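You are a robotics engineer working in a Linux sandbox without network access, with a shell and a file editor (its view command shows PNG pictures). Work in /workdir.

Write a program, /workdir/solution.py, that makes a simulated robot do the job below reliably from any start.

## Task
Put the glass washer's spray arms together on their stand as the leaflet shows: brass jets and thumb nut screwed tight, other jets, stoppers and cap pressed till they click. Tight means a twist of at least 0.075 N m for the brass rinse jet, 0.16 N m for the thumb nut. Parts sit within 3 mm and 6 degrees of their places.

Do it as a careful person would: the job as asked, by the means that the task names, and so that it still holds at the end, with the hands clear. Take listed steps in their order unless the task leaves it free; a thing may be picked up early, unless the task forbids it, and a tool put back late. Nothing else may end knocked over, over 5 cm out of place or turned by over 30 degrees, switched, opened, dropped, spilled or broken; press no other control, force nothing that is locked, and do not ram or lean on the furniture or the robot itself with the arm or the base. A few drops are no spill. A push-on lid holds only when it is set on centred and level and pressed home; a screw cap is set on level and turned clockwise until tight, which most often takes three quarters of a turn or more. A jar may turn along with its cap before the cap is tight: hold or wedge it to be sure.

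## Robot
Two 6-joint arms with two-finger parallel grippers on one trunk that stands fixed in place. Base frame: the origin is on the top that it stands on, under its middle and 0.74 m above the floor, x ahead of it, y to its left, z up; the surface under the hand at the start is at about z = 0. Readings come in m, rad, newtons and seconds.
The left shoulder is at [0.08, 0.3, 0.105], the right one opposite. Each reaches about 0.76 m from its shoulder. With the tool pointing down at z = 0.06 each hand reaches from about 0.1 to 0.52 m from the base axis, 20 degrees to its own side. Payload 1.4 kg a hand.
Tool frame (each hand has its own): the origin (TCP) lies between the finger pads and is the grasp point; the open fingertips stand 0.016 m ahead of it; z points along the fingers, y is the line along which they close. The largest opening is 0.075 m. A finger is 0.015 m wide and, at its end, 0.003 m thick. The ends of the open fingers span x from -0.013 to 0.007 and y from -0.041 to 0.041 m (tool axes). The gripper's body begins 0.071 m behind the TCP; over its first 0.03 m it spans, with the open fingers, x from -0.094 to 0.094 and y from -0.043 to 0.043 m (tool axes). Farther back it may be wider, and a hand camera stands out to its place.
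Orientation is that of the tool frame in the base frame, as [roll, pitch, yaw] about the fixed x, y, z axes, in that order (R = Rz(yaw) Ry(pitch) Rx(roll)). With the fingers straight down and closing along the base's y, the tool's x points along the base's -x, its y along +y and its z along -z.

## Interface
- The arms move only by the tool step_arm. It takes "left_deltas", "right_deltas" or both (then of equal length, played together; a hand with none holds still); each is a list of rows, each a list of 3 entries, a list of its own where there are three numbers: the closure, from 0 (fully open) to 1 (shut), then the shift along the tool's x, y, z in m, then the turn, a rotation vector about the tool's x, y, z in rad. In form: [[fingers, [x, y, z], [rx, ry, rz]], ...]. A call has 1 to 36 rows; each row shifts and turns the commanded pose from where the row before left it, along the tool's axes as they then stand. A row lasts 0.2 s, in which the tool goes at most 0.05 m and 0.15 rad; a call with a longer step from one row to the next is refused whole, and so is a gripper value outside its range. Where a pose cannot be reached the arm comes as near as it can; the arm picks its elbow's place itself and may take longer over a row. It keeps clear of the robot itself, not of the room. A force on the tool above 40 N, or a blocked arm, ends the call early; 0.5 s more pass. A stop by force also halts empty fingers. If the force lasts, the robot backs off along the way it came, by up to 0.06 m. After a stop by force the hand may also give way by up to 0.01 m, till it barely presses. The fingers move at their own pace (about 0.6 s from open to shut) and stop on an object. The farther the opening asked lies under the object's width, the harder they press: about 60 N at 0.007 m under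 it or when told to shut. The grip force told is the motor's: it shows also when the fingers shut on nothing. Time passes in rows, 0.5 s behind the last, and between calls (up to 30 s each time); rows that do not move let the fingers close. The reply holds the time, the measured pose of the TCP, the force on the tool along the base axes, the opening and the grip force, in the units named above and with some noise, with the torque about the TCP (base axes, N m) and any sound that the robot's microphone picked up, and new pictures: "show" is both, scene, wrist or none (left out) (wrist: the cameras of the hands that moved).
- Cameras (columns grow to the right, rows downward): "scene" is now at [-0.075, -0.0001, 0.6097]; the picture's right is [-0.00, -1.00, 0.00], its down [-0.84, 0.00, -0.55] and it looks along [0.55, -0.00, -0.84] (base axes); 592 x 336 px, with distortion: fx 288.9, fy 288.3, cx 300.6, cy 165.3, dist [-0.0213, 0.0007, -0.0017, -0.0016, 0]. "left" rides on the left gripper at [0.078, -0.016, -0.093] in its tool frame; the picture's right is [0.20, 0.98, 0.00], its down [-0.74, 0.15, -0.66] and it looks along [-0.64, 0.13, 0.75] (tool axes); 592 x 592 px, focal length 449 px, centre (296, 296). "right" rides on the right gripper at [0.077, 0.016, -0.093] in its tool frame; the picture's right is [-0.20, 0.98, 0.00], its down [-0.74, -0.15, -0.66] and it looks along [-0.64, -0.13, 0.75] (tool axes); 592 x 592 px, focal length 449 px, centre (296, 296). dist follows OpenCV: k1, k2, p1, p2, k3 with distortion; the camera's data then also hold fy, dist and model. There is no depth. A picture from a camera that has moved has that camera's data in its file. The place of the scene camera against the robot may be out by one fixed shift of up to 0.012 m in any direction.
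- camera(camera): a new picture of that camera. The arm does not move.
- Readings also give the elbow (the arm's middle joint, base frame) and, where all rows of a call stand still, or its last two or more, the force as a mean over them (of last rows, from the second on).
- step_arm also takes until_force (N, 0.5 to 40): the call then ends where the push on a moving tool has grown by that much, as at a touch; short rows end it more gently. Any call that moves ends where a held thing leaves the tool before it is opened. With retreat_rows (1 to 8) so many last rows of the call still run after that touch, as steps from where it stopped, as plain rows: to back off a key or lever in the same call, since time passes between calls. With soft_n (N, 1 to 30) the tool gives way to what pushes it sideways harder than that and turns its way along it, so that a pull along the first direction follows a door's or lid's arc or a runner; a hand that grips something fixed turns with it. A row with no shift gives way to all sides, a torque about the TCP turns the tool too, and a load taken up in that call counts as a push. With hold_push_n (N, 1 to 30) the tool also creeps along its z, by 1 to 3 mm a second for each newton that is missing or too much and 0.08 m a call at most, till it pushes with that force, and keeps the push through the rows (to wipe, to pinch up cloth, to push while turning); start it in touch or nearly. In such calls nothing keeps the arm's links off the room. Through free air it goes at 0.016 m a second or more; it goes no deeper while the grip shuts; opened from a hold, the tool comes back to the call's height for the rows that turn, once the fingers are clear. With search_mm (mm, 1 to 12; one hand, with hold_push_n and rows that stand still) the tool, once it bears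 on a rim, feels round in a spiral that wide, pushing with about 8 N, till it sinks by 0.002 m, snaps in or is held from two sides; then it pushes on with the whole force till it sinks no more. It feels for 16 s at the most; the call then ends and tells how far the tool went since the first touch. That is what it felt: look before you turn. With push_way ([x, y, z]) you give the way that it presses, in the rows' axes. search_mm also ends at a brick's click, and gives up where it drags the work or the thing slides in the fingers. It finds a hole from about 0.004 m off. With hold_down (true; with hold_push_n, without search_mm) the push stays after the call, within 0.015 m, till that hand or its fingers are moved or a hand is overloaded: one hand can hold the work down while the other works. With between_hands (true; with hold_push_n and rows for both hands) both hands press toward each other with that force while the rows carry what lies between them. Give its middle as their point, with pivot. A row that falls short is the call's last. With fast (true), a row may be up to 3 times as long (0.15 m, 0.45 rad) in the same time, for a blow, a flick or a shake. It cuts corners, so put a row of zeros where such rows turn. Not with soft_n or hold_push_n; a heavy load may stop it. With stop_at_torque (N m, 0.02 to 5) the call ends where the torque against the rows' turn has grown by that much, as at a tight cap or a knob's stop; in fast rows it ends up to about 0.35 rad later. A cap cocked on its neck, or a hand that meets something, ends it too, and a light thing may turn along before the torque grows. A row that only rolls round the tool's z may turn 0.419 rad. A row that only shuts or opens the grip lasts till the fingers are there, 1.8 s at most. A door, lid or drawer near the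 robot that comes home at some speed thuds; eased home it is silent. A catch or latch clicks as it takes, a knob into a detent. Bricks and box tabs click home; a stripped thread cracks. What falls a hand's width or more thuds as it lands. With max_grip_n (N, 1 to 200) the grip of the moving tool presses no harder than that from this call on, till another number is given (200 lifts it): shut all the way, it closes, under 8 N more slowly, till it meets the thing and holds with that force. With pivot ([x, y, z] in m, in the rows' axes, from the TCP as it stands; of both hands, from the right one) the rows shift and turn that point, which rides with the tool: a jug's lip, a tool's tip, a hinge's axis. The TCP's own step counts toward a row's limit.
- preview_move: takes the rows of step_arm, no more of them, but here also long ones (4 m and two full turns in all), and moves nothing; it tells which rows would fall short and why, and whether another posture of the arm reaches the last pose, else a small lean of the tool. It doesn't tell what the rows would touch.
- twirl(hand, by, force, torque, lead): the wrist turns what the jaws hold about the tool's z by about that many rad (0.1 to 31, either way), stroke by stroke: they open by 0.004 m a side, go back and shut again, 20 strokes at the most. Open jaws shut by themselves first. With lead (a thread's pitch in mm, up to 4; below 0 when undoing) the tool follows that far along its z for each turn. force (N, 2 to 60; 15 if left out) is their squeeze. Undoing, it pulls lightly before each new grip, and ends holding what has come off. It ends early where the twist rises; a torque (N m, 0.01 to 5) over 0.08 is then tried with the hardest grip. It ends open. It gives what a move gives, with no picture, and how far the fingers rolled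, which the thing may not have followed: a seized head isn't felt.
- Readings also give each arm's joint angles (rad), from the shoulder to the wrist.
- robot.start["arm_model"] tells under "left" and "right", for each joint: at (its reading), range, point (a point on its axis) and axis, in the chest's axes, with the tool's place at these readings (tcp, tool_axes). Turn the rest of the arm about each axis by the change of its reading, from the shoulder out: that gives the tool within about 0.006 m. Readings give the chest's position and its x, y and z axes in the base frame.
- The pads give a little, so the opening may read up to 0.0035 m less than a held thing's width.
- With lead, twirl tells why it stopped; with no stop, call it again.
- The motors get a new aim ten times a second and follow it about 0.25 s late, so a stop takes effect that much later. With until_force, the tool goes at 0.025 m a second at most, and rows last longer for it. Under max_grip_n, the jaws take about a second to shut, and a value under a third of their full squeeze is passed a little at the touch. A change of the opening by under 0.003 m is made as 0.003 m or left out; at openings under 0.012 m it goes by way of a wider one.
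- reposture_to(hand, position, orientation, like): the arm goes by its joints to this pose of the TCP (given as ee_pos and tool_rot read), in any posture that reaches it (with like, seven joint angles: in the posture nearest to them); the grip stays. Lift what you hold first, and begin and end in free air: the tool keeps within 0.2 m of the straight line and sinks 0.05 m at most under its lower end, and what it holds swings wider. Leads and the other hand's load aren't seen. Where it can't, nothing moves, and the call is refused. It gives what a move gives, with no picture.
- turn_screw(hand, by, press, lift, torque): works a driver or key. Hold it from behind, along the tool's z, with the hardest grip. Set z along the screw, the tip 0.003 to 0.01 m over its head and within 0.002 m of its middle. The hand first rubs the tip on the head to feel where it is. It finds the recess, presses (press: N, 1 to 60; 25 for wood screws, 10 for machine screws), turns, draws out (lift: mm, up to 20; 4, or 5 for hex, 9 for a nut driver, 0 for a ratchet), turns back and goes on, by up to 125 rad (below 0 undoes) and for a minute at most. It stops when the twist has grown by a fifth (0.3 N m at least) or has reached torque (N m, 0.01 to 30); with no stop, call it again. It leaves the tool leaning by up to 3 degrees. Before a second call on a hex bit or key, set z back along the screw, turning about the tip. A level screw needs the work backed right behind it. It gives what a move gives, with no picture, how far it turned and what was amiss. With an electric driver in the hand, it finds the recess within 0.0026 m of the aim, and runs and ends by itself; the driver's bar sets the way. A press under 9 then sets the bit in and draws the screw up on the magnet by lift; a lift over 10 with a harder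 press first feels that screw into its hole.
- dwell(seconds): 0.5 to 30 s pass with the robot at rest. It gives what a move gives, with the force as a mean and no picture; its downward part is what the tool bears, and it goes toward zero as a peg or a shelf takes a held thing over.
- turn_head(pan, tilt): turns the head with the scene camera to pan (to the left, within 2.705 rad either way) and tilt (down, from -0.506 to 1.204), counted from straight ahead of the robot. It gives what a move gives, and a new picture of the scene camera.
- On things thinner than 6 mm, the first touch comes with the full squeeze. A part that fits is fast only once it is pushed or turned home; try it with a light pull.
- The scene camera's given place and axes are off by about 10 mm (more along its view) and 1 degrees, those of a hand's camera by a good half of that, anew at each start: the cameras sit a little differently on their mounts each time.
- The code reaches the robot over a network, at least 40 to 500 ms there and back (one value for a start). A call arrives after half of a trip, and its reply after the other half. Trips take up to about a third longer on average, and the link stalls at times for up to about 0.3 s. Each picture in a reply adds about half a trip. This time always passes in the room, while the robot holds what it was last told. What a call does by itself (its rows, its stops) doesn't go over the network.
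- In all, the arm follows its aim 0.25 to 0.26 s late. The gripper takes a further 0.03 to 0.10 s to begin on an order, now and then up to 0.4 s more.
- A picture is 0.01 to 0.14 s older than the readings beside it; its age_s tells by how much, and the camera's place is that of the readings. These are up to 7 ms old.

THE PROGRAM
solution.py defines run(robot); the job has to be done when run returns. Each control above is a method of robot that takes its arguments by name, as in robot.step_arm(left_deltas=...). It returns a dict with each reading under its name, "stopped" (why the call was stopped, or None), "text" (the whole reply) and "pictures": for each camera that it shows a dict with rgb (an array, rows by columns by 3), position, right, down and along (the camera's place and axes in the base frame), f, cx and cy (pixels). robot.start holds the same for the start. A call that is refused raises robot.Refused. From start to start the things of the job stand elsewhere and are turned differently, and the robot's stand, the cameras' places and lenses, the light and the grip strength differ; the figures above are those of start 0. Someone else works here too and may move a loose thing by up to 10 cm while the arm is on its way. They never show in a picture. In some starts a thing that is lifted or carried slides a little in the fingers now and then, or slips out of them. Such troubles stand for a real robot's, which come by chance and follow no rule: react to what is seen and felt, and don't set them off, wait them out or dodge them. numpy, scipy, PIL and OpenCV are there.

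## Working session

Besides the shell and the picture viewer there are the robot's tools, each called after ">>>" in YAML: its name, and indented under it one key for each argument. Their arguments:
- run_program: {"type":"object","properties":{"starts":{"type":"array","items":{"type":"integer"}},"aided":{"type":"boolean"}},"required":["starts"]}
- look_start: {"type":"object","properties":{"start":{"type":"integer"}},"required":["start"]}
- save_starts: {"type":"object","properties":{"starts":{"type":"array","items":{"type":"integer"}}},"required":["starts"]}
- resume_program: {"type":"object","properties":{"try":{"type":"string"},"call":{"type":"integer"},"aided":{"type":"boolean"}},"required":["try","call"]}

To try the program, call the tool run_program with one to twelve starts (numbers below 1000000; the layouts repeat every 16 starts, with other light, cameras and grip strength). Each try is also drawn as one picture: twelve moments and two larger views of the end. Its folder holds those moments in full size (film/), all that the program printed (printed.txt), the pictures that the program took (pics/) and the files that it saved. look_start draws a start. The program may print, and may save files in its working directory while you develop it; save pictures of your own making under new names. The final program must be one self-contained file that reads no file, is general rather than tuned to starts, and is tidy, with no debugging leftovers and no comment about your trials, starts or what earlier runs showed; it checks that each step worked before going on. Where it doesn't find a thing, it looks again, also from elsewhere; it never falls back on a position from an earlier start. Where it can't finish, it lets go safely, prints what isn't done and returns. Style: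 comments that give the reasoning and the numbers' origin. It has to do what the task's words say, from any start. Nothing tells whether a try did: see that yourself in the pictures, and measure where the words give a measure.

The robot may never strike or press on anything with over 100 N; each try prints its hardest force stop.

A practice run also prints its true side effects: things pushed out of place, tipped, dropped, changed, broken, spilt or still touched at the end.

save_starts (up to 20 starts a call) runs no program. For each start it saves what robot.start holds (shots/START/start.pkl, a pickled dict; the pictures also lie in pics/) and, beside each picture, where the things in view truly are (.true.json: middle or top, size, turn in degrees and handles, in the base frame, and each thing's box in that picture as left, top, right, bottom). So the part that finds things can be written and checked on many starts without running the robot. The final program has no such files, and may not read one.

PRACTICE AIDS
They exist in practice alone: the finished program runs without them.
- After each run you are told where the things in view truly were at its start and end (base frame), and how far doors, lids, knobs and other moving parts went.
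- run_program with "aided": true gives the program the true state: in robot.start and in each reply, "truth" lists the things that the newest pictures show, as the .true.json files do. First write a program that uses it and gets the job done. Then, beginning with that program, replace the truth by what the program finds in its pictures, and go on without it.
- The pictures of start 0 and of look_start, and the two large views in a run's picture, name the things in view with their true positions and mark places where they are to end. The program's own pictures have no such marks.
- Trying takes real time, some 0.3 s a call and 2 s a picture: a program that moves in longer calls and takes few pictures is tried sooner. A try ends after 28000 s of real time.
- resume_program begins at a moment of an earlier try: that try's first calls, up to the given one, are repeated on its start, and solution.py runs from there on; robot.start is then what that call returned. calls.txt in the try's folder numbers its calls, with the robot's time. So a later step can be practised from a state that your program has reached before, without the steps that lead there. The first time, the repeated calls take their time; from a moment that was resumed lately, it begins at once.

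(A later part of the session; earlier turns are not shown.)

```bash
cd /workdir && ls && wc -l src/* dev/*.py && cat build.sh && cat src/10_geometry.py
```

```text
__pycache__
build.sh
dev
pics
runs
shots
solution.py
src
start0
tmp
   240 src/10_geometry.py
   120 src/20_things.py
   194 src/30_vision.py
    67 src/40_chain.py
   187 src/50_arm.py
   360 src/60_world.py
   144 src/70_hands.py
   106 src/75_plan.py
   119 src/80_job.py
    29 dev/a1.py
    26 dev/a2.py
    35 dev/a3.py
    34 dev/a4.py
    26 dev/a5.py
    18 dev/a6.py
    39 dev/a7.py
    21 dev/b1.py
    25 dev/b2.py
    79 dev/base.py
    18 dev/crop.py
    21 dev/d1.py
    19 dev/d2.py
    22 dev/d3.py
    49 dev/dims.py
    41 dev/dims2.py
    23 dev/dims3.py
    19 dev/e1.py
    21 dev/e2.py
    38 dev/e3.py
    32 dev/e4.py
     5 dev/ed.py
    20 dev/exp.py
    16 dev/f1.py
    42 dev/f2.py
    20 dev/f3.py
    11 dev/f4.py
    16 dev/fake.py
  1537 dev/lib.py
   341 dev/lib0.py
     6 dev/m.py
    46 dev/models.py
    53 dev/tail.py
    14 dev/util.py
   196 dev/vis.py
  4495 total
#!/bin/sh
# ./build.sh: lib.py only; ./build.sh dev: solution.py = sections + dev/tail.py + dev/exp.py; ./build.sh final: sections only
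cd /workdir; cat src/*.py > dev/lib.py
[ "$1" = final ] && cp dev/lib.py solution.py
[ "$1" = dev ] && cat dev/lib.py dev/tail.py dev/exp.py > solution.py
python3 -m py_compile dev/lib.py solution.py
"""Puts the glass washer's spray arms together on their stand."""
import functools
import itertools

import cv2
import numpy as np
from numpy.linalg import inv, norm
from scipy.linalg import block_diag
from scipy.spatial import ConvexHull, cKDTree
from scipy.spatial.transform import Rotation

cv2.setNumThreads(1)
MM, DEG = 1e-3, np.pi / 180
EX, EY, UP = np.eye(3)


# ---------------------------------------------------------------- poses and shapes

def rot(vector):
    """Rotation matrix of a rotation vector, or of many."""
    vector = np.asarray(vector, float)
    return Rotation.from_rotvec(vector.reshape(-1, 3)).as_matrix().reshape(vector.shape + (3,))


def turn_of(R):
    """Rotation vector of a rotation matrix, or of many."""
    return Rotation.from_matrix(R.reshape(-1, 3, 3)).as_rotvec().reshape(R.shape[:-1])


def frame(R=np.eye(3), p=(0, 0, 0)):
    M = np.zeros(np.broadcast_shapes(np.shape(R)[:-2], np.shape(p)[:-1]) + (4, 4))
    M[..., :3, :3], M[..., :3, 3], M[..., 3, 3] = R, p, 1
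    return M


def apply(M, points):
    return points @ np.swapaxes(M[..., :3, :3], -1, -2) + (M[..., None, :3, 3] if M.ndim > 2 else M[:3, 3])


def nudge(M, step):
    """The pose shifted by step[:3] and turned about its own origin by step[3:], in the outer axes."""
    step = np.asarray(step, float)
    return frame(rot(step[..., 3:]) @ M[..., :3, :3], M[..., :3, 3] + step[..., :3])


def offset(A, B):
    """The step for which nudge(B, step) is A."""
    turn = turn_of(A[..., :3, :3] @ np.swapaxes(B[..., :3, :3], -1, -2))
    return np.concatenate([A[..., :3, 3] - B[..., :3, 3], turn], -1)


def raised(M, height):
    return frame(M[..., :3, :3], M[..., :3, 3] + np.multiply.outer(height, UP))


def unit(v):
    return v / np.maximum(norm(v, axis=-1, keepdims=True), 1e-12)


def heading(angle):
    return np.stack([np.cos(angle), np.sin(angle), np.zeros_like(angle)], -1)


def lever(arm):
    """Turns a small shift and turn about one point into those about a point `arm` away from it."""
    L = np.eye(6)
    L[:3, 3:] = np.cross(arm, np.eye(3))
    return L


def spread(shift, turn):
    """Covariance of a pose from standard deviations in mm and degrees (one number or three each)."""
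    return np.diag(np.r_[np.broadcast_to(shift, 3) * MM, np.broadcast_to(turn, 3) * DEG] ** 2)


def along(starts, spans, step):
    """Points every `step` along straight pieces, and the direction at each."""
    counts = np.maximum(1, np.round(norm(spans, axis=1) / step)).astype(int)
    piece = np.repeat(np.arange(len(counts)), counts)
    share = (np.arange(len(piece)) - (np.cumsum(counts) - counts)[piece] + .5) / counts[piece]
    return starts[piece] + share[:, None] * spans[piece], unit(spans)[piece]


class Lathe:
    """A turned shape: its closed (radius, height) profile in mm, going out, up and in again.

    The circles at the corners listed in `smooth` show in a picture only as part of the silhouette.
    """

    def __init__(self, profile, at=(0, 0, 0), smooth=()):
        self.profile, self.at, self.smooth = np.array(profile, float) * MM, np.array(at, float) * MM, smooth
        self.spans = np.roll(self.profile, -1, 0) - self.profile
        self.normals = unit(self.spans[:, ::-1] * [1, -1])
        self.off_axis = 2 * self.profile[:, 0] + self.spans[:, 0] > 0
        ring = heading(np.arange(12) * 30 * DEG)
        self.corners = np.vstack([r * ring + z * UP for r, z in self.profile]) + self.at

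    def edges(self, eye, step):
        eye = eye - self.at
        points, ways = [], []
        for i, (r, z) in enumerate(self.profile):
            if r > 0:
                out = heading(np.linspace(0, 2 * np.pi, max(10, int(2 * np.pi * r / step)), endpoint=False))
                a, b = (nr * (out @ eye - r) + nz * (eye[2] - z) > 0 for nr, nz in self.normals[[i - 1, i]])
                out = out[a ^ b if i in self.smooth else a | b]
                points.append(r * out + z * UP)
                ways.append(out[:, [1, 0, 2]] * [-1, 1, 0])
            nr, nz = self.normals[i]
            grazing = (r - nz / nr * (eye[2] - z)) / max(np.hypot(*eye[:2]), 1e-9) if nr > .05 else 1
            if abs(grazing) < 1:
                p, d = along(self.profile[[i]], self.spans[[i]], step)
                for out in heading(np.arctan2(eye[1], eye[0]) + np.arccos(grazing) * np.array([1, -1])):
                    points.append(p @ [out, UP])
                    ways.append(d @ [out, UP])
        return np.vstack(points) + self.at, np.vstack(ways)

    def hides(self, points, rays):
        """Whether each ray meets one of the cones that make up the surface."""
        o, v = (points - self.at).T[:, :, None], rays.T[:, :, None]
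        (r, z), (dr, dz) = self.profile[self.off_axis].T, self.spans[self.off_axis].T
        dz = np.where(np.abs(dz) < 1e-6, 1e-6, dz)
        r0, rv = r + dr / dz * (o[2] - z), dr / dz * v[2]
        a, b = v[0] ** 2 + v[1] ** 2 - rv ** 2, o[0] * v[0] + o[1] * v[1] - r0 * rv
        disc = b * b - a * (o[0] ** 2 + o[1] ** 2 - r0 ** 2)
        t = (np.sqrt(np.maximum(disc, 0)) * [[[1]], [[-1]]] - b) / a
        share = (o[2] + t * v[2] - z) / dz
        return ((disc > 0) & (t > .6 * MM) & (share >= 0) & (share <= 1)).any((0, 2))

    def dots(self, step):
        return np.vstack([r * heading(np.linspace(0, 2 * np.pi, int(7 * r / step) + 2)[1:]) + z * UP
                          for r, z in along(self.profile, self.spans, step / 2)[0]]) + self.at


class Block:
    """The convex hull of corners given in mm. Of a plain one only the silhouette shows."""

    def __init__(self, corners, plain=False):
        hull = ConvexHull(np.array(corners, float) * MM)
        planes, self.corners = hull.equations, hull.points[hull.vertices]
        ribs = np.array([(*np.delete(face, k), i, j) for i, face in enumerate(hull.simplices)
                         for k, j in enumerate(hull.neighbors[i]) if j > i and planes[i, :3] @ planes[j, :3] < .9999])
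        self.starts = hull.points[ribs[:, 0]]
        self.spans = hull.points[ribs[:, 1]] - self.starts
        self.sides = planes[ribs[:, 2:]]
        self.smooth = plain | (self.sides[:, :, :3].prod(1).sum(1) > .8)
        self.planes, self.faces = np.unique(planes.round(6), axis=0), hull.points[hull.simplices]

    def edges(self, eye, step):
        a, b = (self.sides @ np.r_[eye, 1] > 0).T
        shown = np.where(self.smooth, a ^ b, a | b)
        return along(self.starts[shown], self.spans[shown], step)

    def hides(self, points, rays):
        rate = rays @ self.planes[:, :3].T + 1e-12
        t = -(points @ self.planes[:, :3].T + self.planes[:, 3] + .1 * MM) / rate
        return np.where(rate > 0, t, np.inf).min(1) > np.maximum(np.where(rate < 0, t, -np.inf).max(1), 0)

    def dots(self, step):
        a, b, c = self.faces.transpose(1, 0, 2)
        faces = np.repeat(self.faces, (norm(np.cross(b - a, c - a), axis=1) / step ** 2 / 3).astype(int), 0)
        inner = np.einsum('nk,nki->ni', np.random.default_rng(0).dirichlet([1, 1, 1], len(faces)), faces)
        return np.vstack([self.corners, along(self.starts, self.spans, step)[0], inner])


class Wire:
    """A line through points given in mm."""

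    def __init__(self, corners):
        self.corners = np.array(corners, float) * MM

    def edges(self, eye, step):
        return along(self.corners[:-1], np.diff(self.corners, axis=0), step)

    def hides(self, points, rays):
        return np.zeros(len(points), bool)

    def dots(self, step):
        return self.edges(None, step)[0]


def box(xs, ys, zs, plain=False):
    return Block(list(itertools.product(xs, ys, zs)), plain)


def tube(radius, low, high, bore=0, at=(0, 0, 0)):
    return Lathe([(bore, low), (radius, low), (radius, high), (bore, high)], at)


class Body:
    """Several shapes as one. `dots` are points about `step` apart on its surface, `few_dots` some of them."""

    def __init__(self, shapes, step=3.5 * MM):
        self.shapes, self.corners = shapes, np.vstack([shape.corners for shape in shapes])
        self.middles = np.array([shape.corners.mean(0) for shape in shapes])
        self.radii = np.array([norm(shape.corners - m, axis=1).max() for shape, m in zip(shapes, self.middles)])
        self.middle = (self.corners.min(0) + self.corners.max(0)) / 2
        self.radius = norm(self.corners - self.middle, axis=1).max()
        self.long = bool(self.radius > .05)
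        dots = np.vstack([shape.dots(step) for shape in shapes])
        self.dots, self.few_dots = (dots[np.unique((dots / cell).round(), axis=0, return_index=True)[1]]
                                    for cell in (step, 9 * MM))

    def hides(self, points, eye):
        rays, hidden = unit(eye - points), np.zeros(len(points), bool)
        apart = self.middles[:, None] - points
        near = (apart ** 2).sum(2) - np.maximum((apart * rays).sum(2), 0) ** 2 < self.radii[:, None] ** 2
        for shape, some in zip(self.shapes, near):
            if some.any():
                hidden[some] |= shape.hides(points[some], rays[some])
        return hidden

    def outline(self, eye, step):
        """Points on the edges that can be seen from `eye`, and the edge's direction at each."""
        points, ways = map(np.vstack, zip(*(shape.edges(eye, step) for shape in self.shapes)))
        seen = ~self.hides(points, eye)
        return points[seen], ways[seen]


class Thing:
    """A body at a pose. `score` is how well it fitted in the closest picture so far, at `scale` pixels a metre."""

    def __init__(self, kind, pose):
        self.kind, self.pose, self.score, self.scale = kind, pose, 0, 0

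    @property
    def middle(self):
        return apply(self.pose, self.kind.middle)

    @property
    def dots(self):
        return apply(self.pose, self.kind.dots)

    def correct(self, change):
        self.pose = nudge(self.pose, change)

    def hides(self, points, eye):
        back = inv(self.pose)
        return self.kind.hides(apply(back, points), apply(back, eye))
```

```bash
cd /workdir && cat src/20_things.py src/40_chain.py
```

```text
# ---------------------------------------------------------------- the things, in mm as measured in close pictures

class Part(Body):
    """A kind of part. Its origin is the middle of its underside and z is its axis.

    width is what the fingers span and grips are the heights on the axis where the pads may take it. hue is
    the logarithm of red and of blue over green, and shade the range of the logarithm of its brightness over
    the table's.
    """

    def __init__(self, name, shapes, width, grips, hue=(0, 0), shade=(-3, 1)):
        super().__init__(shapes)
        self.name, self.width, self.grips = name, width * MM, np.array(grips) * MM
        self.hue, self.shade = np.array(hue), shade
        self.height = self.corners[:, 2].max()
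        self.hull = box(*zip(self.corners.min(0) / MM, self.corners.max(0) / MM))


def collar(radius, height):
    """A piece that goes on the spindle, with its chamfered bore."""
    return Lathe([(8.3, 0), (radius, 0), (radius, height), (8.3, height), (7.45, height - .85), (7.45, .85)],
                 smooth=(0, 3))


def spray_arm(hub, length, width, rounding, bevel, top, nipple, nipples):
    """The shapes of an arm along x; length and width are halves, nipple is (radius, top)."""
    plan = [(15, width)] + [(length - rounding * (1 - np.sin(a)), width - rounding * (1 - np.cos(a)))
                            for a in np.arange(4) * 30 * DEG]
    levels = (bevel, 3), (0, 3 + bevel), (0, top - bevel), (bevel, top)
    r, z = nipple
    shapes = [collar(*hub)]
    for end in 1, -1:
        shapes.append(Block([(end * (x - inset), side * (y - inset), level)
                             for x, y in plan for side in (1, -1) for inset, level in levels], plain=True))
        shapes += [Lathe([(0, top), (r, top), (r, z - 1.4), (r - 1.4, z), (r / 2, z), (0, z)], (end * x, 0, 0), (1, 2))
                   for x in nipples]
    return shapes


def fork(across, outer, inner, seat, top, at):
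    """The two tapered ears of one of the stand's forks, `at` from the spindle; they part along x or along y."""
    ear = (inner, seat), (outer, seat), (outer, top), (outer - 1, top), (inner, top - 5)
    return [Block([((side * u, at + d) if across == 'x' else (at + d, side * u)) + (z,)
                   for u, z in ear for d in (-4.6, 4.6)], plain=True) for side in (1, -1)]


def stand_shapes():
    """The low forks lie on x and the tall ones on y."""
    shapes = [box((-145, 145), (-28, 28), (0, 8)),
              Lathe([(0, 8), (15.5, 8), (15.5, 26.4), (7, 26.4), (7, 122.2), (5.5, 123.7), (3.9, 123.7), (3.9, 147),
                     (2.9, 148), (0, 148)])]
    for end in 1, -1:
        low, tall = end * 92.2 + np.array([-4.6, 4.6]), end * 85.3 + np.array([-4.6, 4.6])
        shapes += [box((-27, 27), (end * 28, end * 135), (0, 8)), box(low, (-20.2, 20.2), (8, 38.3), True),
                   box((-7.5, 7.5), tall, (8, 91.9), True), box((-13.2, 13.2), tall, (91.9, 96.8), True)]
        shapes += fork('y', 20.2, 16, 38.3, 49.6, end * 92.2) + fork('x', 13.2, 9, 96.8, 107.6, end * 85.3)
    return shapes


def arm_board_shapes():
    """Four pegs, and two cradles for each arm."""
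    shapes = [tube(4.9, 8, 13.4, at=(x, -95.3, 0)) for x in (101, 25, -40, -105)]
    for x, (y, half) in itertools.product((-88.5, 88.5), ((80.5, 19.2), (-10, 12.4))):
        shapes.append(box((x - 3.4, x + 3.4), (y - half, y + half), (8, 19.7), True))
        shapes += [box((x - 3.4, x + 3.4), (y + side * half, y + side * (half - 2.6)), (19.7, 25), True)
                   for side in (1, -1)]
    return shapes


def rounded(half_x, half_y, radius, z):
    turn = np.arange(4) * 30 * DEG
    quarter = np.c_[half_x - radius * (1 - np.cos(turn)), half_y - radius * (1 - np.sin(turn)), np.full(4, z)]
    half = np.vstack([quarter, quarter[::-1] * [-1, 1, 1]])
    return np.vstack([half, half * [-1, -1, 1], half[:1]])


JET_SHAPES = [Lathe([(0, 9), (5.2, 9), (5.2, 0), (9, 0), (9, 13.6), (1.9, 16.8), (0, 16.8)])]
BLUE_JET = Part('blue jet', JET_SHAPES, 18, (7.5, 9.5), (-.4, .52))
ORANGE_JET = Part('orange jet', JET_SHAPES, 18, (7.5, 9.5), (.6, -.57))
CAP = Part('red cap', [Lathe([(0, 9), (4.5, 9), (4.5, 0), (9, 0), (9, 12.5), (6.25, 14.8), (0, 16)], smooth=(5,))],
           18, (7.5, 9.5), (1, -.08))
STOPPER = Part('stopper', [Lathe([(0, 0), (4.5, 0), (5.9, 1.4), (5.9, 9), (11, 9), (11, 20), (9.5, 21.5), (0, 21.5)],
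                                 smooth=(2,))], 22, (13.5, 16.5, 18), shade=(-4, -.7))
BRASS_JET = Part('brass jet', [Block([9.8 * heading(a) + z * UP for a in np.arange(6) * 60 * DEG for z in (0, 10.9)]),
                               Lathe([(0, 10.9), (7.7, 10.9), (7.7, 14), (4, 18), (1, 18), (1, 14), (0, 14)],
                                     smooth=(2,)),
                               Lathe([(0, 0), (4.5, 0), (4.5, .1), (0, .1)])], 17, (7.5, 9), (.2, -.55))
RING = Part('ring', [collar(16, 8.8)], 32, (7, 8.5, 10), shade=(-.7, 1))
SLEEVE = Part('sleeve', [collar(13.55, 22)], 27, (8, 11, 14))
NUT = Part('thumb nut', [Lathe([(5.2, 0), (16.4, 0), (16.4, 14), (5.2, 14), (4.2, 13), (4.2, 1)], smooth=(0, 3))],
           33, (7.5, 9.5))
WASH_NIPPLES, RINSE_NIPPLES, END_HOLE = (52.3, 78.5, 104.7), (58.5, 114.1), 130.6
WASH_ARM = Part('wash arm', spray_arm((21, 25.4), 145.3, 15, 13.7, 1, 17.6, (4.9, 26.9), WASH_NIPPLES)
                + [Wire(6.7 * heading(np.arange(19) * 20 * DEG) + [x, 0, 17.6]) for x in (END_HOLE, -END_HOLE)],
                42, (12, 17, 21))
RINSE_ARM = Part('rinse arm', spray_arm((16.9, 18.6), 128.4, 7.6, 3, 2.2, 16.8, (3.95, 24.8), RINSE_NIPPLES),
                 34, (9, 12, 15))
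STAND = Body(stand_shapes())
BOARD_HALF, BOARD_TOP = np.array([.15, .13]), 8 * MM
BOARD = box((-150, 150), (-130, 130), (0, 8), True)
ARM_FIXTURES = Body(arm_board_shapes())
JET_FIXTURES = Body([tube(10.4, 8, 18.5, 6.7, (-104.8, y, 0)) for y in (30.2, 90.4)])
ARM_BOARD, JET_BOARD = (Body([BOARD] + fixtures.shapes, 20 * MM) for fixtures in (ARM_FIXTURES, JET_FIXTURES))
TUB = Body([Block(np.vstack([rounded(145, 110, 15, 85), rounded(130, 97, 15, 0)]))], 10 * MM)
LEAFLET = Body([Block([(x + d, y, z) for x, z in ((0, 1), (136, 270)) for y in (-211, 211) for d in (0, 1)]),
                Wire([(4, -200, 10), (4, 200, 10)])], 12 * MM)

# A finger in the tool's axes, with y counted from its pad. It is flat towards +x and flares out towards -x.
FINGER = [[(x, y, z) for xs, thick, z in levels for x in xs for y in (0, thick)] for levels in (
    (((-4, 7), 2.8, 16), ((-30, 7), 7.6, -11)), (((-30, 7), 7.6, -11), ((-62, 7), 22, -45)),
    (((-90, 7), 24, -45), ((-90, 7), 24, -67)))]
FINGERS = [Body([Block(np.array(piece) * [1, side, 1]) for piece in FINGER], 20 * MM) for side in (1, -1)]
FINGER_BACK = [(7, 0, 16), (-3.96, 0, 16), (-16.57, .11, 2.42), (-51.83, 2.49, -36)]
FINGER_SIDE = [(7, 0, 16), (7, 2.8, 16), (7, 7.58, -11.16), (7, 23.28, -49)]
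RAIL = Body([box((-89, 7), (-44, 44), (-86, -58))], 20 * MM)
MOTOR = Block([31 * heading(a) + [-44, 0, z] for a in np.arange(8) * 45 * DEG for z in (-86, -205)])
ROBOT = [Thing(Body([tube(radius, 0, top)], 12 * MM), frame(p=at))  # the head's post and the arms' feet
         for radius, top, at in ((60, 400, (0, 0, 0)), (50, 150, (.06, .3, 0)), (50, 150, (.06, -.3, 0)))]


# ---------------------------------------------------------------- an arm's joints

JOINTS = [0, 1, 3, 4, 5, 6]  # the third of the seven readings is a joint that these arms don't have


def angle_about(axis, a, b):
    """The turn about the axis that takes a towards b."""
    return np.arctan2(np.cross(a, b) @ axis, (a * b).sum(-1) - (a @ axis) * (b @ axis))


class Chain:
    """An upright joint, three parallel ones, and two whose axes cross in the wrist."""

    def __init__(self, start, hand):
        model, chest = start['arm_model'][hand], np.array(start['chest position'])
        self.at, self.range = (np.array(model[key])[JOINTS] for key in ('at', 'range'))
        self.points, self.axes = np.array(model['point'])[JOINTS] + chest, unit(np.array(model['axis'])[JOINTS])
        self.rest = frame(rot(turn_of(np.array(model['tool_axes']).T)), model['tcp'] + chest)
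        self.twists = frame(np.cross(np.eye(3), self.axes[:, None]), np.cross(self.points, self.axes))
        self.twists[:, 3, 3] = 0
        self.wrist = self.points[5] + self.axes[5] * ((self.points[4] - self.points[5]) @ self.axes[5])

    def turns(self, q):
        d = (q - self.at)[..., None, None]
        return np.moveaxis(np.eye(4) + np.sin(d) * self.twists + (1 - np.cos(d)) * (self.twists @ self.twists), -3, 0)

    def tool(self, q, bends=(np.eye(4),) * 7):
        """The tool's pose; bends are small displacements before each joint and before the tool."""
        M = bends[6] @ self.rest
        for bend, turn in zip(bends[5::-1], self.turns(q)[::-1]):
            M = bend @ turn @ M
        return M

    def rates(self, q):
        """How the tool moves per displacement before each joint and before the tool, and per turn of each joint."""
        links = [np.eye(4), *itertools.accumulate(self.turns(q), np.matmul)]
        tcp = apply(links[6], self.rest[:3, 3])
        per_bend = np.array([lever(tcp - apply(link, point)) @ np.kron(np.eye(2), link[:3, :3])
                             for link, point in zip(links, [*self.points, self.rest[:3, 3]])])
        return per_bend, np.einsum('jab,jb->aj', per_bend[:6, :, 3:], self.axes)

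    def joints(self, M):
        """The joint angles for one tool pose or for many; not a number where the arm is too short."""
        (up, across, _, _, sway, roll), (foot, shoulder, elbow, knuckle) = self.axes, self.points[:4]
        move = M @ inv(self.rest)
        wrist = move[..., :3, :3] @ self.wrist + move[..., :3, 3]
        d0 = angle_about(up, np.cross(across, UP), wrist - foot)
        back = rot(-d0[..., None] * up)
        R, wrist = back @ move[..., :3, :3], (back @ (wrist - foot)[..., None])[..., 0] + foot
        lean = angle_about(sway, across, roll)
        d4 = np.sign(lean) * np.arccos(np.clip(R @ roll @ across, -1, 1)) - lean
        pitch = angle_about(across, rot(d4[..., None] * sway) @ roll, R @ roll)
        d5 = angle_about(roll, (rot(pitch[..., None] * across) @ sway)[..., None, :] @ R, sway)[..., 0]
        reach = wrist - rot(pitch[..., None] * across) @ (self.wrist - knuckle) - shoulder
        upper, fore = elbow - shoulder, knuckle - elbow
        cosine = ((reach ** 2).sum(-1) - upper @ upper - fore @ fore) / (2 * norm(upper) * norm(fore))
        d2 = np.arccos(np.where(np.abs(cosine) < 1, cosine, np.nan)) - angle_about(across, upper, fore)
        d1 = angle_about(across, upper + rot(np.nan_to_num(d2)[..., None] * across) @ fore, reach)
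        q = self.at + np.stack([d0, d1, d2, pitch - d1 - d2, d4, d5], -1)
        middle = self.range.mean(1)
        return (q - middle + np.pi) % (2 * np.pi) - np.pi + middle

    def slack(self, q):
        """How far the nearest joint is from its stop; below zero where the pose is out of reach."""
        return np.nan_to_num(np.minimum(q - self.range[:, 0], self.range[:, 1] - q).min(-1), nan=-1)
```

```bash
cd /workdir && cat src/50_arm.py src/70_hands.py
```

```text
# ---------------------------------------------------------------- moving an arm

class Setback(Exception):
    """A step went wrong in a way that a new attempt may put right."""


class Arm:
    """One arm: its readings, the estimate of how far they are off, and moves that allow for friction.

    `error` holds a small displacement before each joint and before the tool (7 x 6), half of each joint's
    backlash (6), and what is left over near the present posture (6).
    """

    def __init__(self, robot, hand):
        self.robot, self.hand, self.chain = robot, hand, Chain(robot.start, hand)
        self.side = 1 if hand == 'left' else -1
        self.error = np.r_[np.zeros(42), 4e-3, np.zeros(11)]
        self.correct(0)
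        self.friction = np.array([4, 13, 13, 9, 9, 9]) * 1e-3  # rad by which a moving joint trails its command
        self.drag, self.play = np.zeros(6), np.zeros(6)  # -1 to 1: where each joint is in that lag and its backlash
        self.opening, self.held, self.q = .075, None, None
        self.read(robot.start)
        self.looked_from = self.q
        view = View(robot.start['pictures'][hand])
        self.told_mount, self.mount = inv(self.chain.tool(self.q)) @ view.pose, self.find_mount(view)
        eye = self.mount[:3, 3] / MM + [4, 0, -12]
        self.lens = Block(list(itertools.product((-17, 17), repeat=3)) @ self.mount[:3, :3].T + eye)
        self.rod = Block([end + corner for end in (eye, np.array([-18, 0, -115]))
                          for corner in itertools.product((-6, 6), repeat=3)])

    def doubt(self):
        """2 mm and 0.6 degrees a link and 1.2 degrees a joint add up to the 2 to 6 degrees told for the tool."""
        links = [spread(2, .6) + np.outer(*[np.r_[0, 0, 0, axis]] * 2) * .02 ** 2 for axis in self.chain.axes]
        return block_diag(*links, spread(2, .6), np.eye(6) * 2e-3 ** 2, LOCAL_DOUBT)

    def correct(self, change):
        self.error = self.error + change
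        places = frame(p=[*self.chain.points, self.chain.rest[:3, 3]])
        self.bends = nudge(places, self.error[:42].reshape(7, 6) + np.outer(np.arange(7) == 6, self.error[48:]))
        self.bends = self.bends @ inv(places)

    def rates(self):
        """How the camera moves with each entry of `error`."""
        per_bend, per_joint = self.chain.rates(self.q)
        return lever(self.camera[:3, 3] - self.pose[:3, 3]) @ np.hstack([*per_bend, -per_joint * self.play, per_bend[6]])

    def find_mount(self, view):
        """The camera's true place on the hand, from where the edges of the open fingers show."""
        wires = Body([Wire((np.array(line) + [0, self.width / 2 / MM, 0]) * [1, side, 1])
                      for line in (FINGER_SIDE, FINGER_BACK) for side in (1, -1)])
        told = self.chain.tool(self.q)
        doubt = lever(told[:3, 3] - view.eye) @ spread(4, .45) @ lever(told[:3, 3] - view.eye).T
        fits = [view.fit(wires, nudge(told, np.r_[view.pose[:3, :2] @ shift * MM, 0, 0, 0]), doubt, told,
                         reaches=(12, 8, 5, 3, 2, 2)) for shift in itertools.product((-5, 0, 5), repeat=2)]
        return inv(max(fits, key=lambda fit: fit.score).pose) @ view.pose

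    def read(self, reply):
        told = frame(Rotation.from_euler('xyz', reply[self.hand + '_tool_rot']).as_matrix(), reply[self.hand + '_ee_pos'])
        q = self.chain.joints(told)
        if self.q is not None:
            self.play = np.clip(self.play + (q - self.q) / 4e-3, -1, 1)
        self.q, self.reply = q, reply
        self.width, self.force = reply[self.hand + '_width'], np.array(reply[self.hand + '_wrist_force'])

    @property
    def angles(self):
        """The joints' angles beyond their backlash."""
        return self.q - self.error[42:48] * self.play

    @property
    def pose(self):
        return self.pose_at(self.angles)

    @property
    def camera(self):
        return self.pose @ self.mount

    def pose_at(self, angles):
        return self.chain.tool(angles, self.bends)

    def angles_for(self, M):
        """The joint angles at which the tool truly has this pose, or these poses."""
        q = self.chain.joints(M @ inv(self.pose) @ self.chain.tool(self.angles))
        for _ in range(3):
            q = np.where(np.isnan(q), self.angles, q)
            q = self.chain.joints(M @ inv(self.pose_at(q)) @ self.chain.tool(q))
        return q

    def fingers(self):
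        return [Thing(body, self.pose @ frame(p=side * self.width / 2 * EY)) for body, side in zip(FINGERS, (1, -1))]

    def call(self, control, **arguments):
        self.read(getattr(self.robot, control)(**arguments))
        return self.reply

    def play_rows(self, steps, **options):
        """Plays steps given as poses in the tool's axes. Returns why they ended early, if they did."""
        closure = float(np.clip(1 - self.opening / .075, 0, 1))
        rows = [[closure, step[:3, 3].tolist(), turn_of(step[:3, :3]).tolist()] for step in steps]
        for first in range(0, len(rows), 36):
            reply = self.call('step_arm', **{self.hand + '_deltas': rows[first:first + 36]}, **options)
            short = [key for key in reply if 'out of reach' in key]
            if reply['stopped'] or short:
                self.drag = np.zeros(6)
                return reply['stopped'] or short[0]

    def steps_along(self, path, pace):
        """Rows that lead through a list of joint angles at `pace` metres a row, and the joints' lag after them.

        The joints stick until their command is some way ahead, so each is commanded that much farther in
        the direction it is going.
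        """
        aims, drag = [self.q + self.friction * self.drag], self.drag
        for before, after in zip([self.angles, *path], path):
            moving = np.abs(after - before) > 1e-4
            drag = np.where(moving, np.sign(after - before), drag)
            aims.append(np.where(moving, after + (self.friction + self.error[42:48]) * drag, aims[-1]))
        poses = self.chain.tool(np.array(aims))
        moves = norm(offset(poses[1:], poses[:-1]).reshape(-1, 2, 3), axis=2)
        rows = np.r_[0, np.cumsum(np.maximum(moves[:, 0] / pace, moves[:, 1] / np.minimum(.135, 5 * pace)) + 1e-6)]
        times = np.linspace(0, rows[-1], int(rows[-1]) + 2)
        poses = self.chain.tool(np.array([np.interp(times, rows, joint) for joint in np.transpose(aims)]).T)
        return list(inv(poses[:-1]) @ poses[1:]), drag

    def follow(self, path, pace=.015, still=0, **options):
        steps, self.drag = self.steps_along(path, pace)
        return self.play_rows(steps + [np.eye(4)] * still, **options)

    def line(self, goal):
        """Joint angles along the straight way to a pose."""
        way = offset(goal, self.pose)
        return self.angles_for(nudge(self.pose, np.outer(np.linspace(0, 1, int(norm(way[:3]) / .01) + 2)[1:], way)))

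    def move(self, goal, **options):
        path = self.line(goal)
        if self.chain.slack(path).min() < .012:
            raise Setback('a pose is out of reach')
        trouble = self.follow(path, **options)
        if trouble:
            raise Setback(trouble)

    def settle(self, goal, point, tolerance, tries=4):
        """Brings a point of the tool to where it would be at the goal. Only the three large joints move."""
        for _ in range(tries):
            miss = apply(goal, point) - apply(self.pose, point)
            if norm(miss / tolerance) < 1:
                return True
            rates = (lever(self.pose[:3, :3] @ point) @ self.chain.rates(self.q)[1])[:3, :3]
            change = np.linalg.solve(rates, miss)
            change[norm(rates * change / np.reshape(tolerance, (-1, 1)), axis=0) < .4] = 0
            self.follow([self.angles + np.r_[change, 0, 0, 0]], still=1)
        return norm((apply(goal, point) - apply(self.pose, point)) / tolerance) < 1

    def set_opening(self, opening, **options):
        self.opening = opening
        self.play_rows([np.eye(4)], **options)

    def picture(self):
        """A new picture. The joints may have crept since the last reading; its camera's place tells how far."""
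        picture = self.robot.camera(camera=self.hand)['pictures'][self.hand]
        self.q = self.chain.joints(camera_pose(picture) @ inv(self.told_mount))
        return picture

    def gaps(self, poses, opening, points, floor, load=None):
        """For each tool pose, how far the hand and its load keep from these points, and from the floor.

        The pieces far from the finger tips are less well placed, so they count as a little larger.
        """
        pieces = [(shape, frame(p=side * opening / 2 * EY), margin) for finger, side in zip(FINGERS, (1, -1))
                  for shape, margin in zip(finger.shapes, (0, 1.5 * MM, 4 * MM))]
        pieces += [(shape, np.eye(4), 4 * MM) for shape in (RAIL.shapes[0], MOTOR, self.lens, self.rod)]
        if load:
            pieces.append((load.kind.hull, load.pose, 0))
        local = ((points - poses[:, None, :3, 3]) @ poses[:, :3, :3]).astype(np.float32).transpose(2, 0, 1).copy()
        gap, height = np.full(len(poses), 30 * MM), np.full(len(poses), 1.)
        for shape, M, margin in pieces:
            corners = apply(M, shape.corners)
            placed = apply(poses, corners)
            height = np.minimum(height, (placed[..., 2] - floor(placed, .01 * (margin > 0) + .003)).min(1) - margin)
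            near = np.ones(local.shape[1:], bool)
            for axis, low, high in zip(local, corners.min(0) - 25 * MM, corners.max(0) + 25 * MM):
                near &= (axis > low) & (axis < high)
            planes = shape.planes @ inv(M)
            np.minimum.at(gap, near.nonzero()[0], (planes[:, :3] @ local[:, near] + planes[:, 3:]).max(0) - margin)
        return gap, height


# ---------------------------------------------------------------- looking, reaching and grasping

DOWN = np.diag([-1., 1, -1])
PAD = np.array([1.5, 0, 11]) * MM  # the middle of the pads, 5 mm short of their tips
LEANS = np.arange(-170, 181, 10) * DEG
SPINS = np.arange(24) * 15 * DEG
ROOM = 12 * MM  # by which the fingers open wider than a part
HOVER = 12 * MM  # from this far above its host a held part doesn't hide it from the camera


def attitude(yaw, lean):
    """The tool's axes: straight down, leant so that the camera sinks, and turned about the upright."""
    return rot(np.multiply.outer(yaw, UP)) @ rot(np.multiply.outer(lean, -EY)) @ DOWN


@functools.cache
def holds(kind):
    """Each lean and grip height for this kind of part, and the tool's poses on the part for them at each spin."""
    leans, grips = np.array(list(itertools.product(LEANS, kind.grips))).T
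    R = attitude(SPINS, leans[:, None])
    return leans, grips, frame(R, grips[:, None, None] * UP - R @ PAD)


class Hands:
    """Both arms at work in the world: safe travel, search, and picking and putting parts."""

    def __init__(self, robot):
        self.robot, self.arms = robot, [Arm(robot, hand) for hand in ('right', 'left')]
        self.world, self.busy = World(self.arms), None

    def look(self, arm, near=None, within=.06):
        """Takes in a picture of this hand's camera, and searches it for parts about a place."""
        view = self.world.take_in(arm, arm.picture())
        if near is not None:
            self.world.search(view, near, within)
        return view

    @staticmethod
    def parked(arm):
        """High, and turned out to its own side, where it is in the way of neither hand nor scene camera."""
        return np.array([-1.05, .05, 1.3, 1.25, np.pi / 2, 0])

    def begin(self):
        """Finds the furniture, and calibrates each arm on the stand, which has the clearest edges."""
        for arm in self.arms:
            high = arm.angles - [0, .3, 0, 0, 0, 0]
            arm.follow(np.vstack([np.linspace(arm.angles, high, 8), np.linspace(high, self.parked(arm), 30)]), .04)
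        picture = self.robot.turn_head(pan=0, tilt=.88)['pictures']['scene']
        self.world.locate_furniture(picture)
        for arm in self.arms[::-1]:
            away = self.world.stand.pose[:3, 3] - arm.chain.points[0]
            for short, swing, roll in (.05, 0, 0), (.09, -.2 * arm.side, -.7 * arm.side), (.02, .15 * arm.side, 0):
                azimuth = np.arctan2(away[1], away[0]) + swing
                place = arm.chain.points[0] * [1, 1, 0] + (norm(away[:2]) - short) * heading(azimuth) + .19 * UP
                poses = frame(rot(np.outer(np.arange(10, 50, 5) * DEG, np.cross(heading(azimuth), UP)))
                              @ attitude(azimuth + roll, 0), place)
                self.travel(arm, poses[np.argmax(arm.chain.slack(arm.angles_for(poses)) > .1)])
                self.look(arm)
        self.world.glance(picture)

    def travel(self, arm, goal, opening=None):
        """Goes to a pose, or to joint angles, by the shortest of some ever higher ways that is clear."""
        if self.busy not in (None, arm):
            other, self.busy = self.busy, None
            self.travel(other, self.parked(other) + [.6 + .45 * other.side, 0, 0, 0, 0, 0])
        self.busy = arm
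        end = arm.angles_for(goal) if goal.ndim > 1 else goal
        if arm.chain.slack(end) < .012:
            raise Setback('a pose is out of reach')
        points = self.world.obstacles(arm.pose_at(np.linspace(arm.angles, end, 9))[:, :3, 3], detail=0)

        def upwards(q, height):
            path = arm.angles_for(raised(arm.pose_at(q), np.arange(0, height + 1e-6, .01)))
            return np.vstack([q, path[np.cumprod(arm.chain.slack(path) > .03) > 0][1:]])

        ways = []
        for rise, fall, swing in itertools.product((0, .04, .1), (0, .04, .1), (0, .12, .25, .4, .6)):
            out, back = upwards(arm.angles, rise), upwards(end, fall)[::-1]
            share = np.linspace(0, 1, 26)[1:-1, None]
            middle = out[-1] + (back[0] - out[-1]) * (3 - 2 * share) * share ** 2
            middle[:, 1] -= swing * np.sin(np.pi * share[:, 0]) ** .7  # the shoulder lifts the whole arm
            ways.append((rise + fall + .6 * swing, np.vstack([out, middle, back])[1:]))
        best = None
        for length, path in sorted(ways, key=lambda way: way[0]):
            poses = arm.pose_at(np.vstack([arm.angles, path]))
            gap = np.minimum(*arm.gaps(poses, max(arm.width, opening or 0), points, self.world.floor, arm.held))
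            gone = np.r_[0, np.cumsum(norm(np.diff(poses[:, :3, 3], axis=0), axis=1))]
            wanted = np.minimum(20 * MM, np.minimum(gap[0] + .1 * gone, gap[-1] + .1 * (gone[-1] - gone)) - 2 * MM)
            lack = max(0, (wanted - gap).max())
            if best is None or lack < best[0]:
                best = lack, path, gap
            if not lack:
                break
        lack, path, gap = best
        if lack and gap[1:-1].min() < min(0, gap[0], gap[-1]) - 2 * MM:
            raise Setback('no way is clear')
        arm.opening = arm.opening if opening is None else opening
        trouble = arm.follow(path, np.clip(1.6 * np.minimum(gap[1:], gap[:-1]), .014, .044))
        if trouble:
            raise Setback(trouble)

    def explore(self, found, near=None, looks=24):
        """Looks over the table until found() holds, each time from where most is to be seen that wasn't yet."""
        world = self.world
        cells = np.mgrid[-.05:.66:.02, -.8:.5:.02, .01:.02].reshape(3, -1).T
        if near is None:
            apart = np.min([norm(np.maximum(np.abs(cells - board.pose[:3, 3])[:, :2] - BOARD_HALF, 0), axis=1)
                            for board in world.boards], 0)
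        else:
            apart = norm(cells - near, axis=1)
        worth = 1 / (1 + (apart / .06) ** 4)
        worth[cKDTree(world.obstacles(cells, world.loose() + [world.stand], 0)).query(cells)[0] < .02] *= .05
        options = []
        for arm in self.arms:
            grid = np.array([(azimuth * DEG, *reach, roll) for azimuth in range(-90, 91, 15) for roll in (0, -1.7, 1.7)
                             for reach in ((.2, 0), (.26, 0), (.32, .1), (.39, .25), (.46, .45))])
            azimuth, radius, lean, roll = grid.T
            poses = frame(rot(lean[:, None] * np.cross(heading(azimuth), UP)) @ attitude(azimuth + roll, 0),
                          arm.chain.points[0] * [1, 1, 0] + radius[:, None] * heading(azimuth) + .14 * UP)
            q = arm.angles_for(poses)
            gap = arm.gaps(poses, .075, world.obstacles(poses[:, :3, 3], detail=0), world.floor)[0]
            view = View(self.robot.start['pictures'][arm.hand])
            view.pose = arm.camera
            view.free[view.silhouette([Thing(body, arm.pose @ frame(p=side * .0375 * EY))
                                       for body, side in zip(FINGERS, (1, -1))] + [Thing(RAIL, arm.pose)], 22)] = 0
            view.free[:22] = view.free[-22:] = view.free[:, :22] = view.free[:, -22:] = 0
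            for k in np.flatnonzero((arm.chain.slack(q) > .06) & (gap > .02)):
                view.pose = poses[k] @ arm.mount
                options.append((arm, q[k], view.shows(cells) & (view.scale(cells) > 1350)))
        for _ in range(looks):
            if found():
                return True
            k = np.argmax([worth @ seen / (2 + norm((q - arm.angles) * [1.5, 1, 1, 0, 1, 1]) + 3 * (arm is not self.busy))
                           for arm, q, seen in options])
            arm, q, seen = options.pop(k)
            try:
                self.travel(arm, q, .075)
            except Setback:
                continue
            self.look(arm, arm.pose[:3, 3], 1)
            worth[seen] *= .06
        return found()
```

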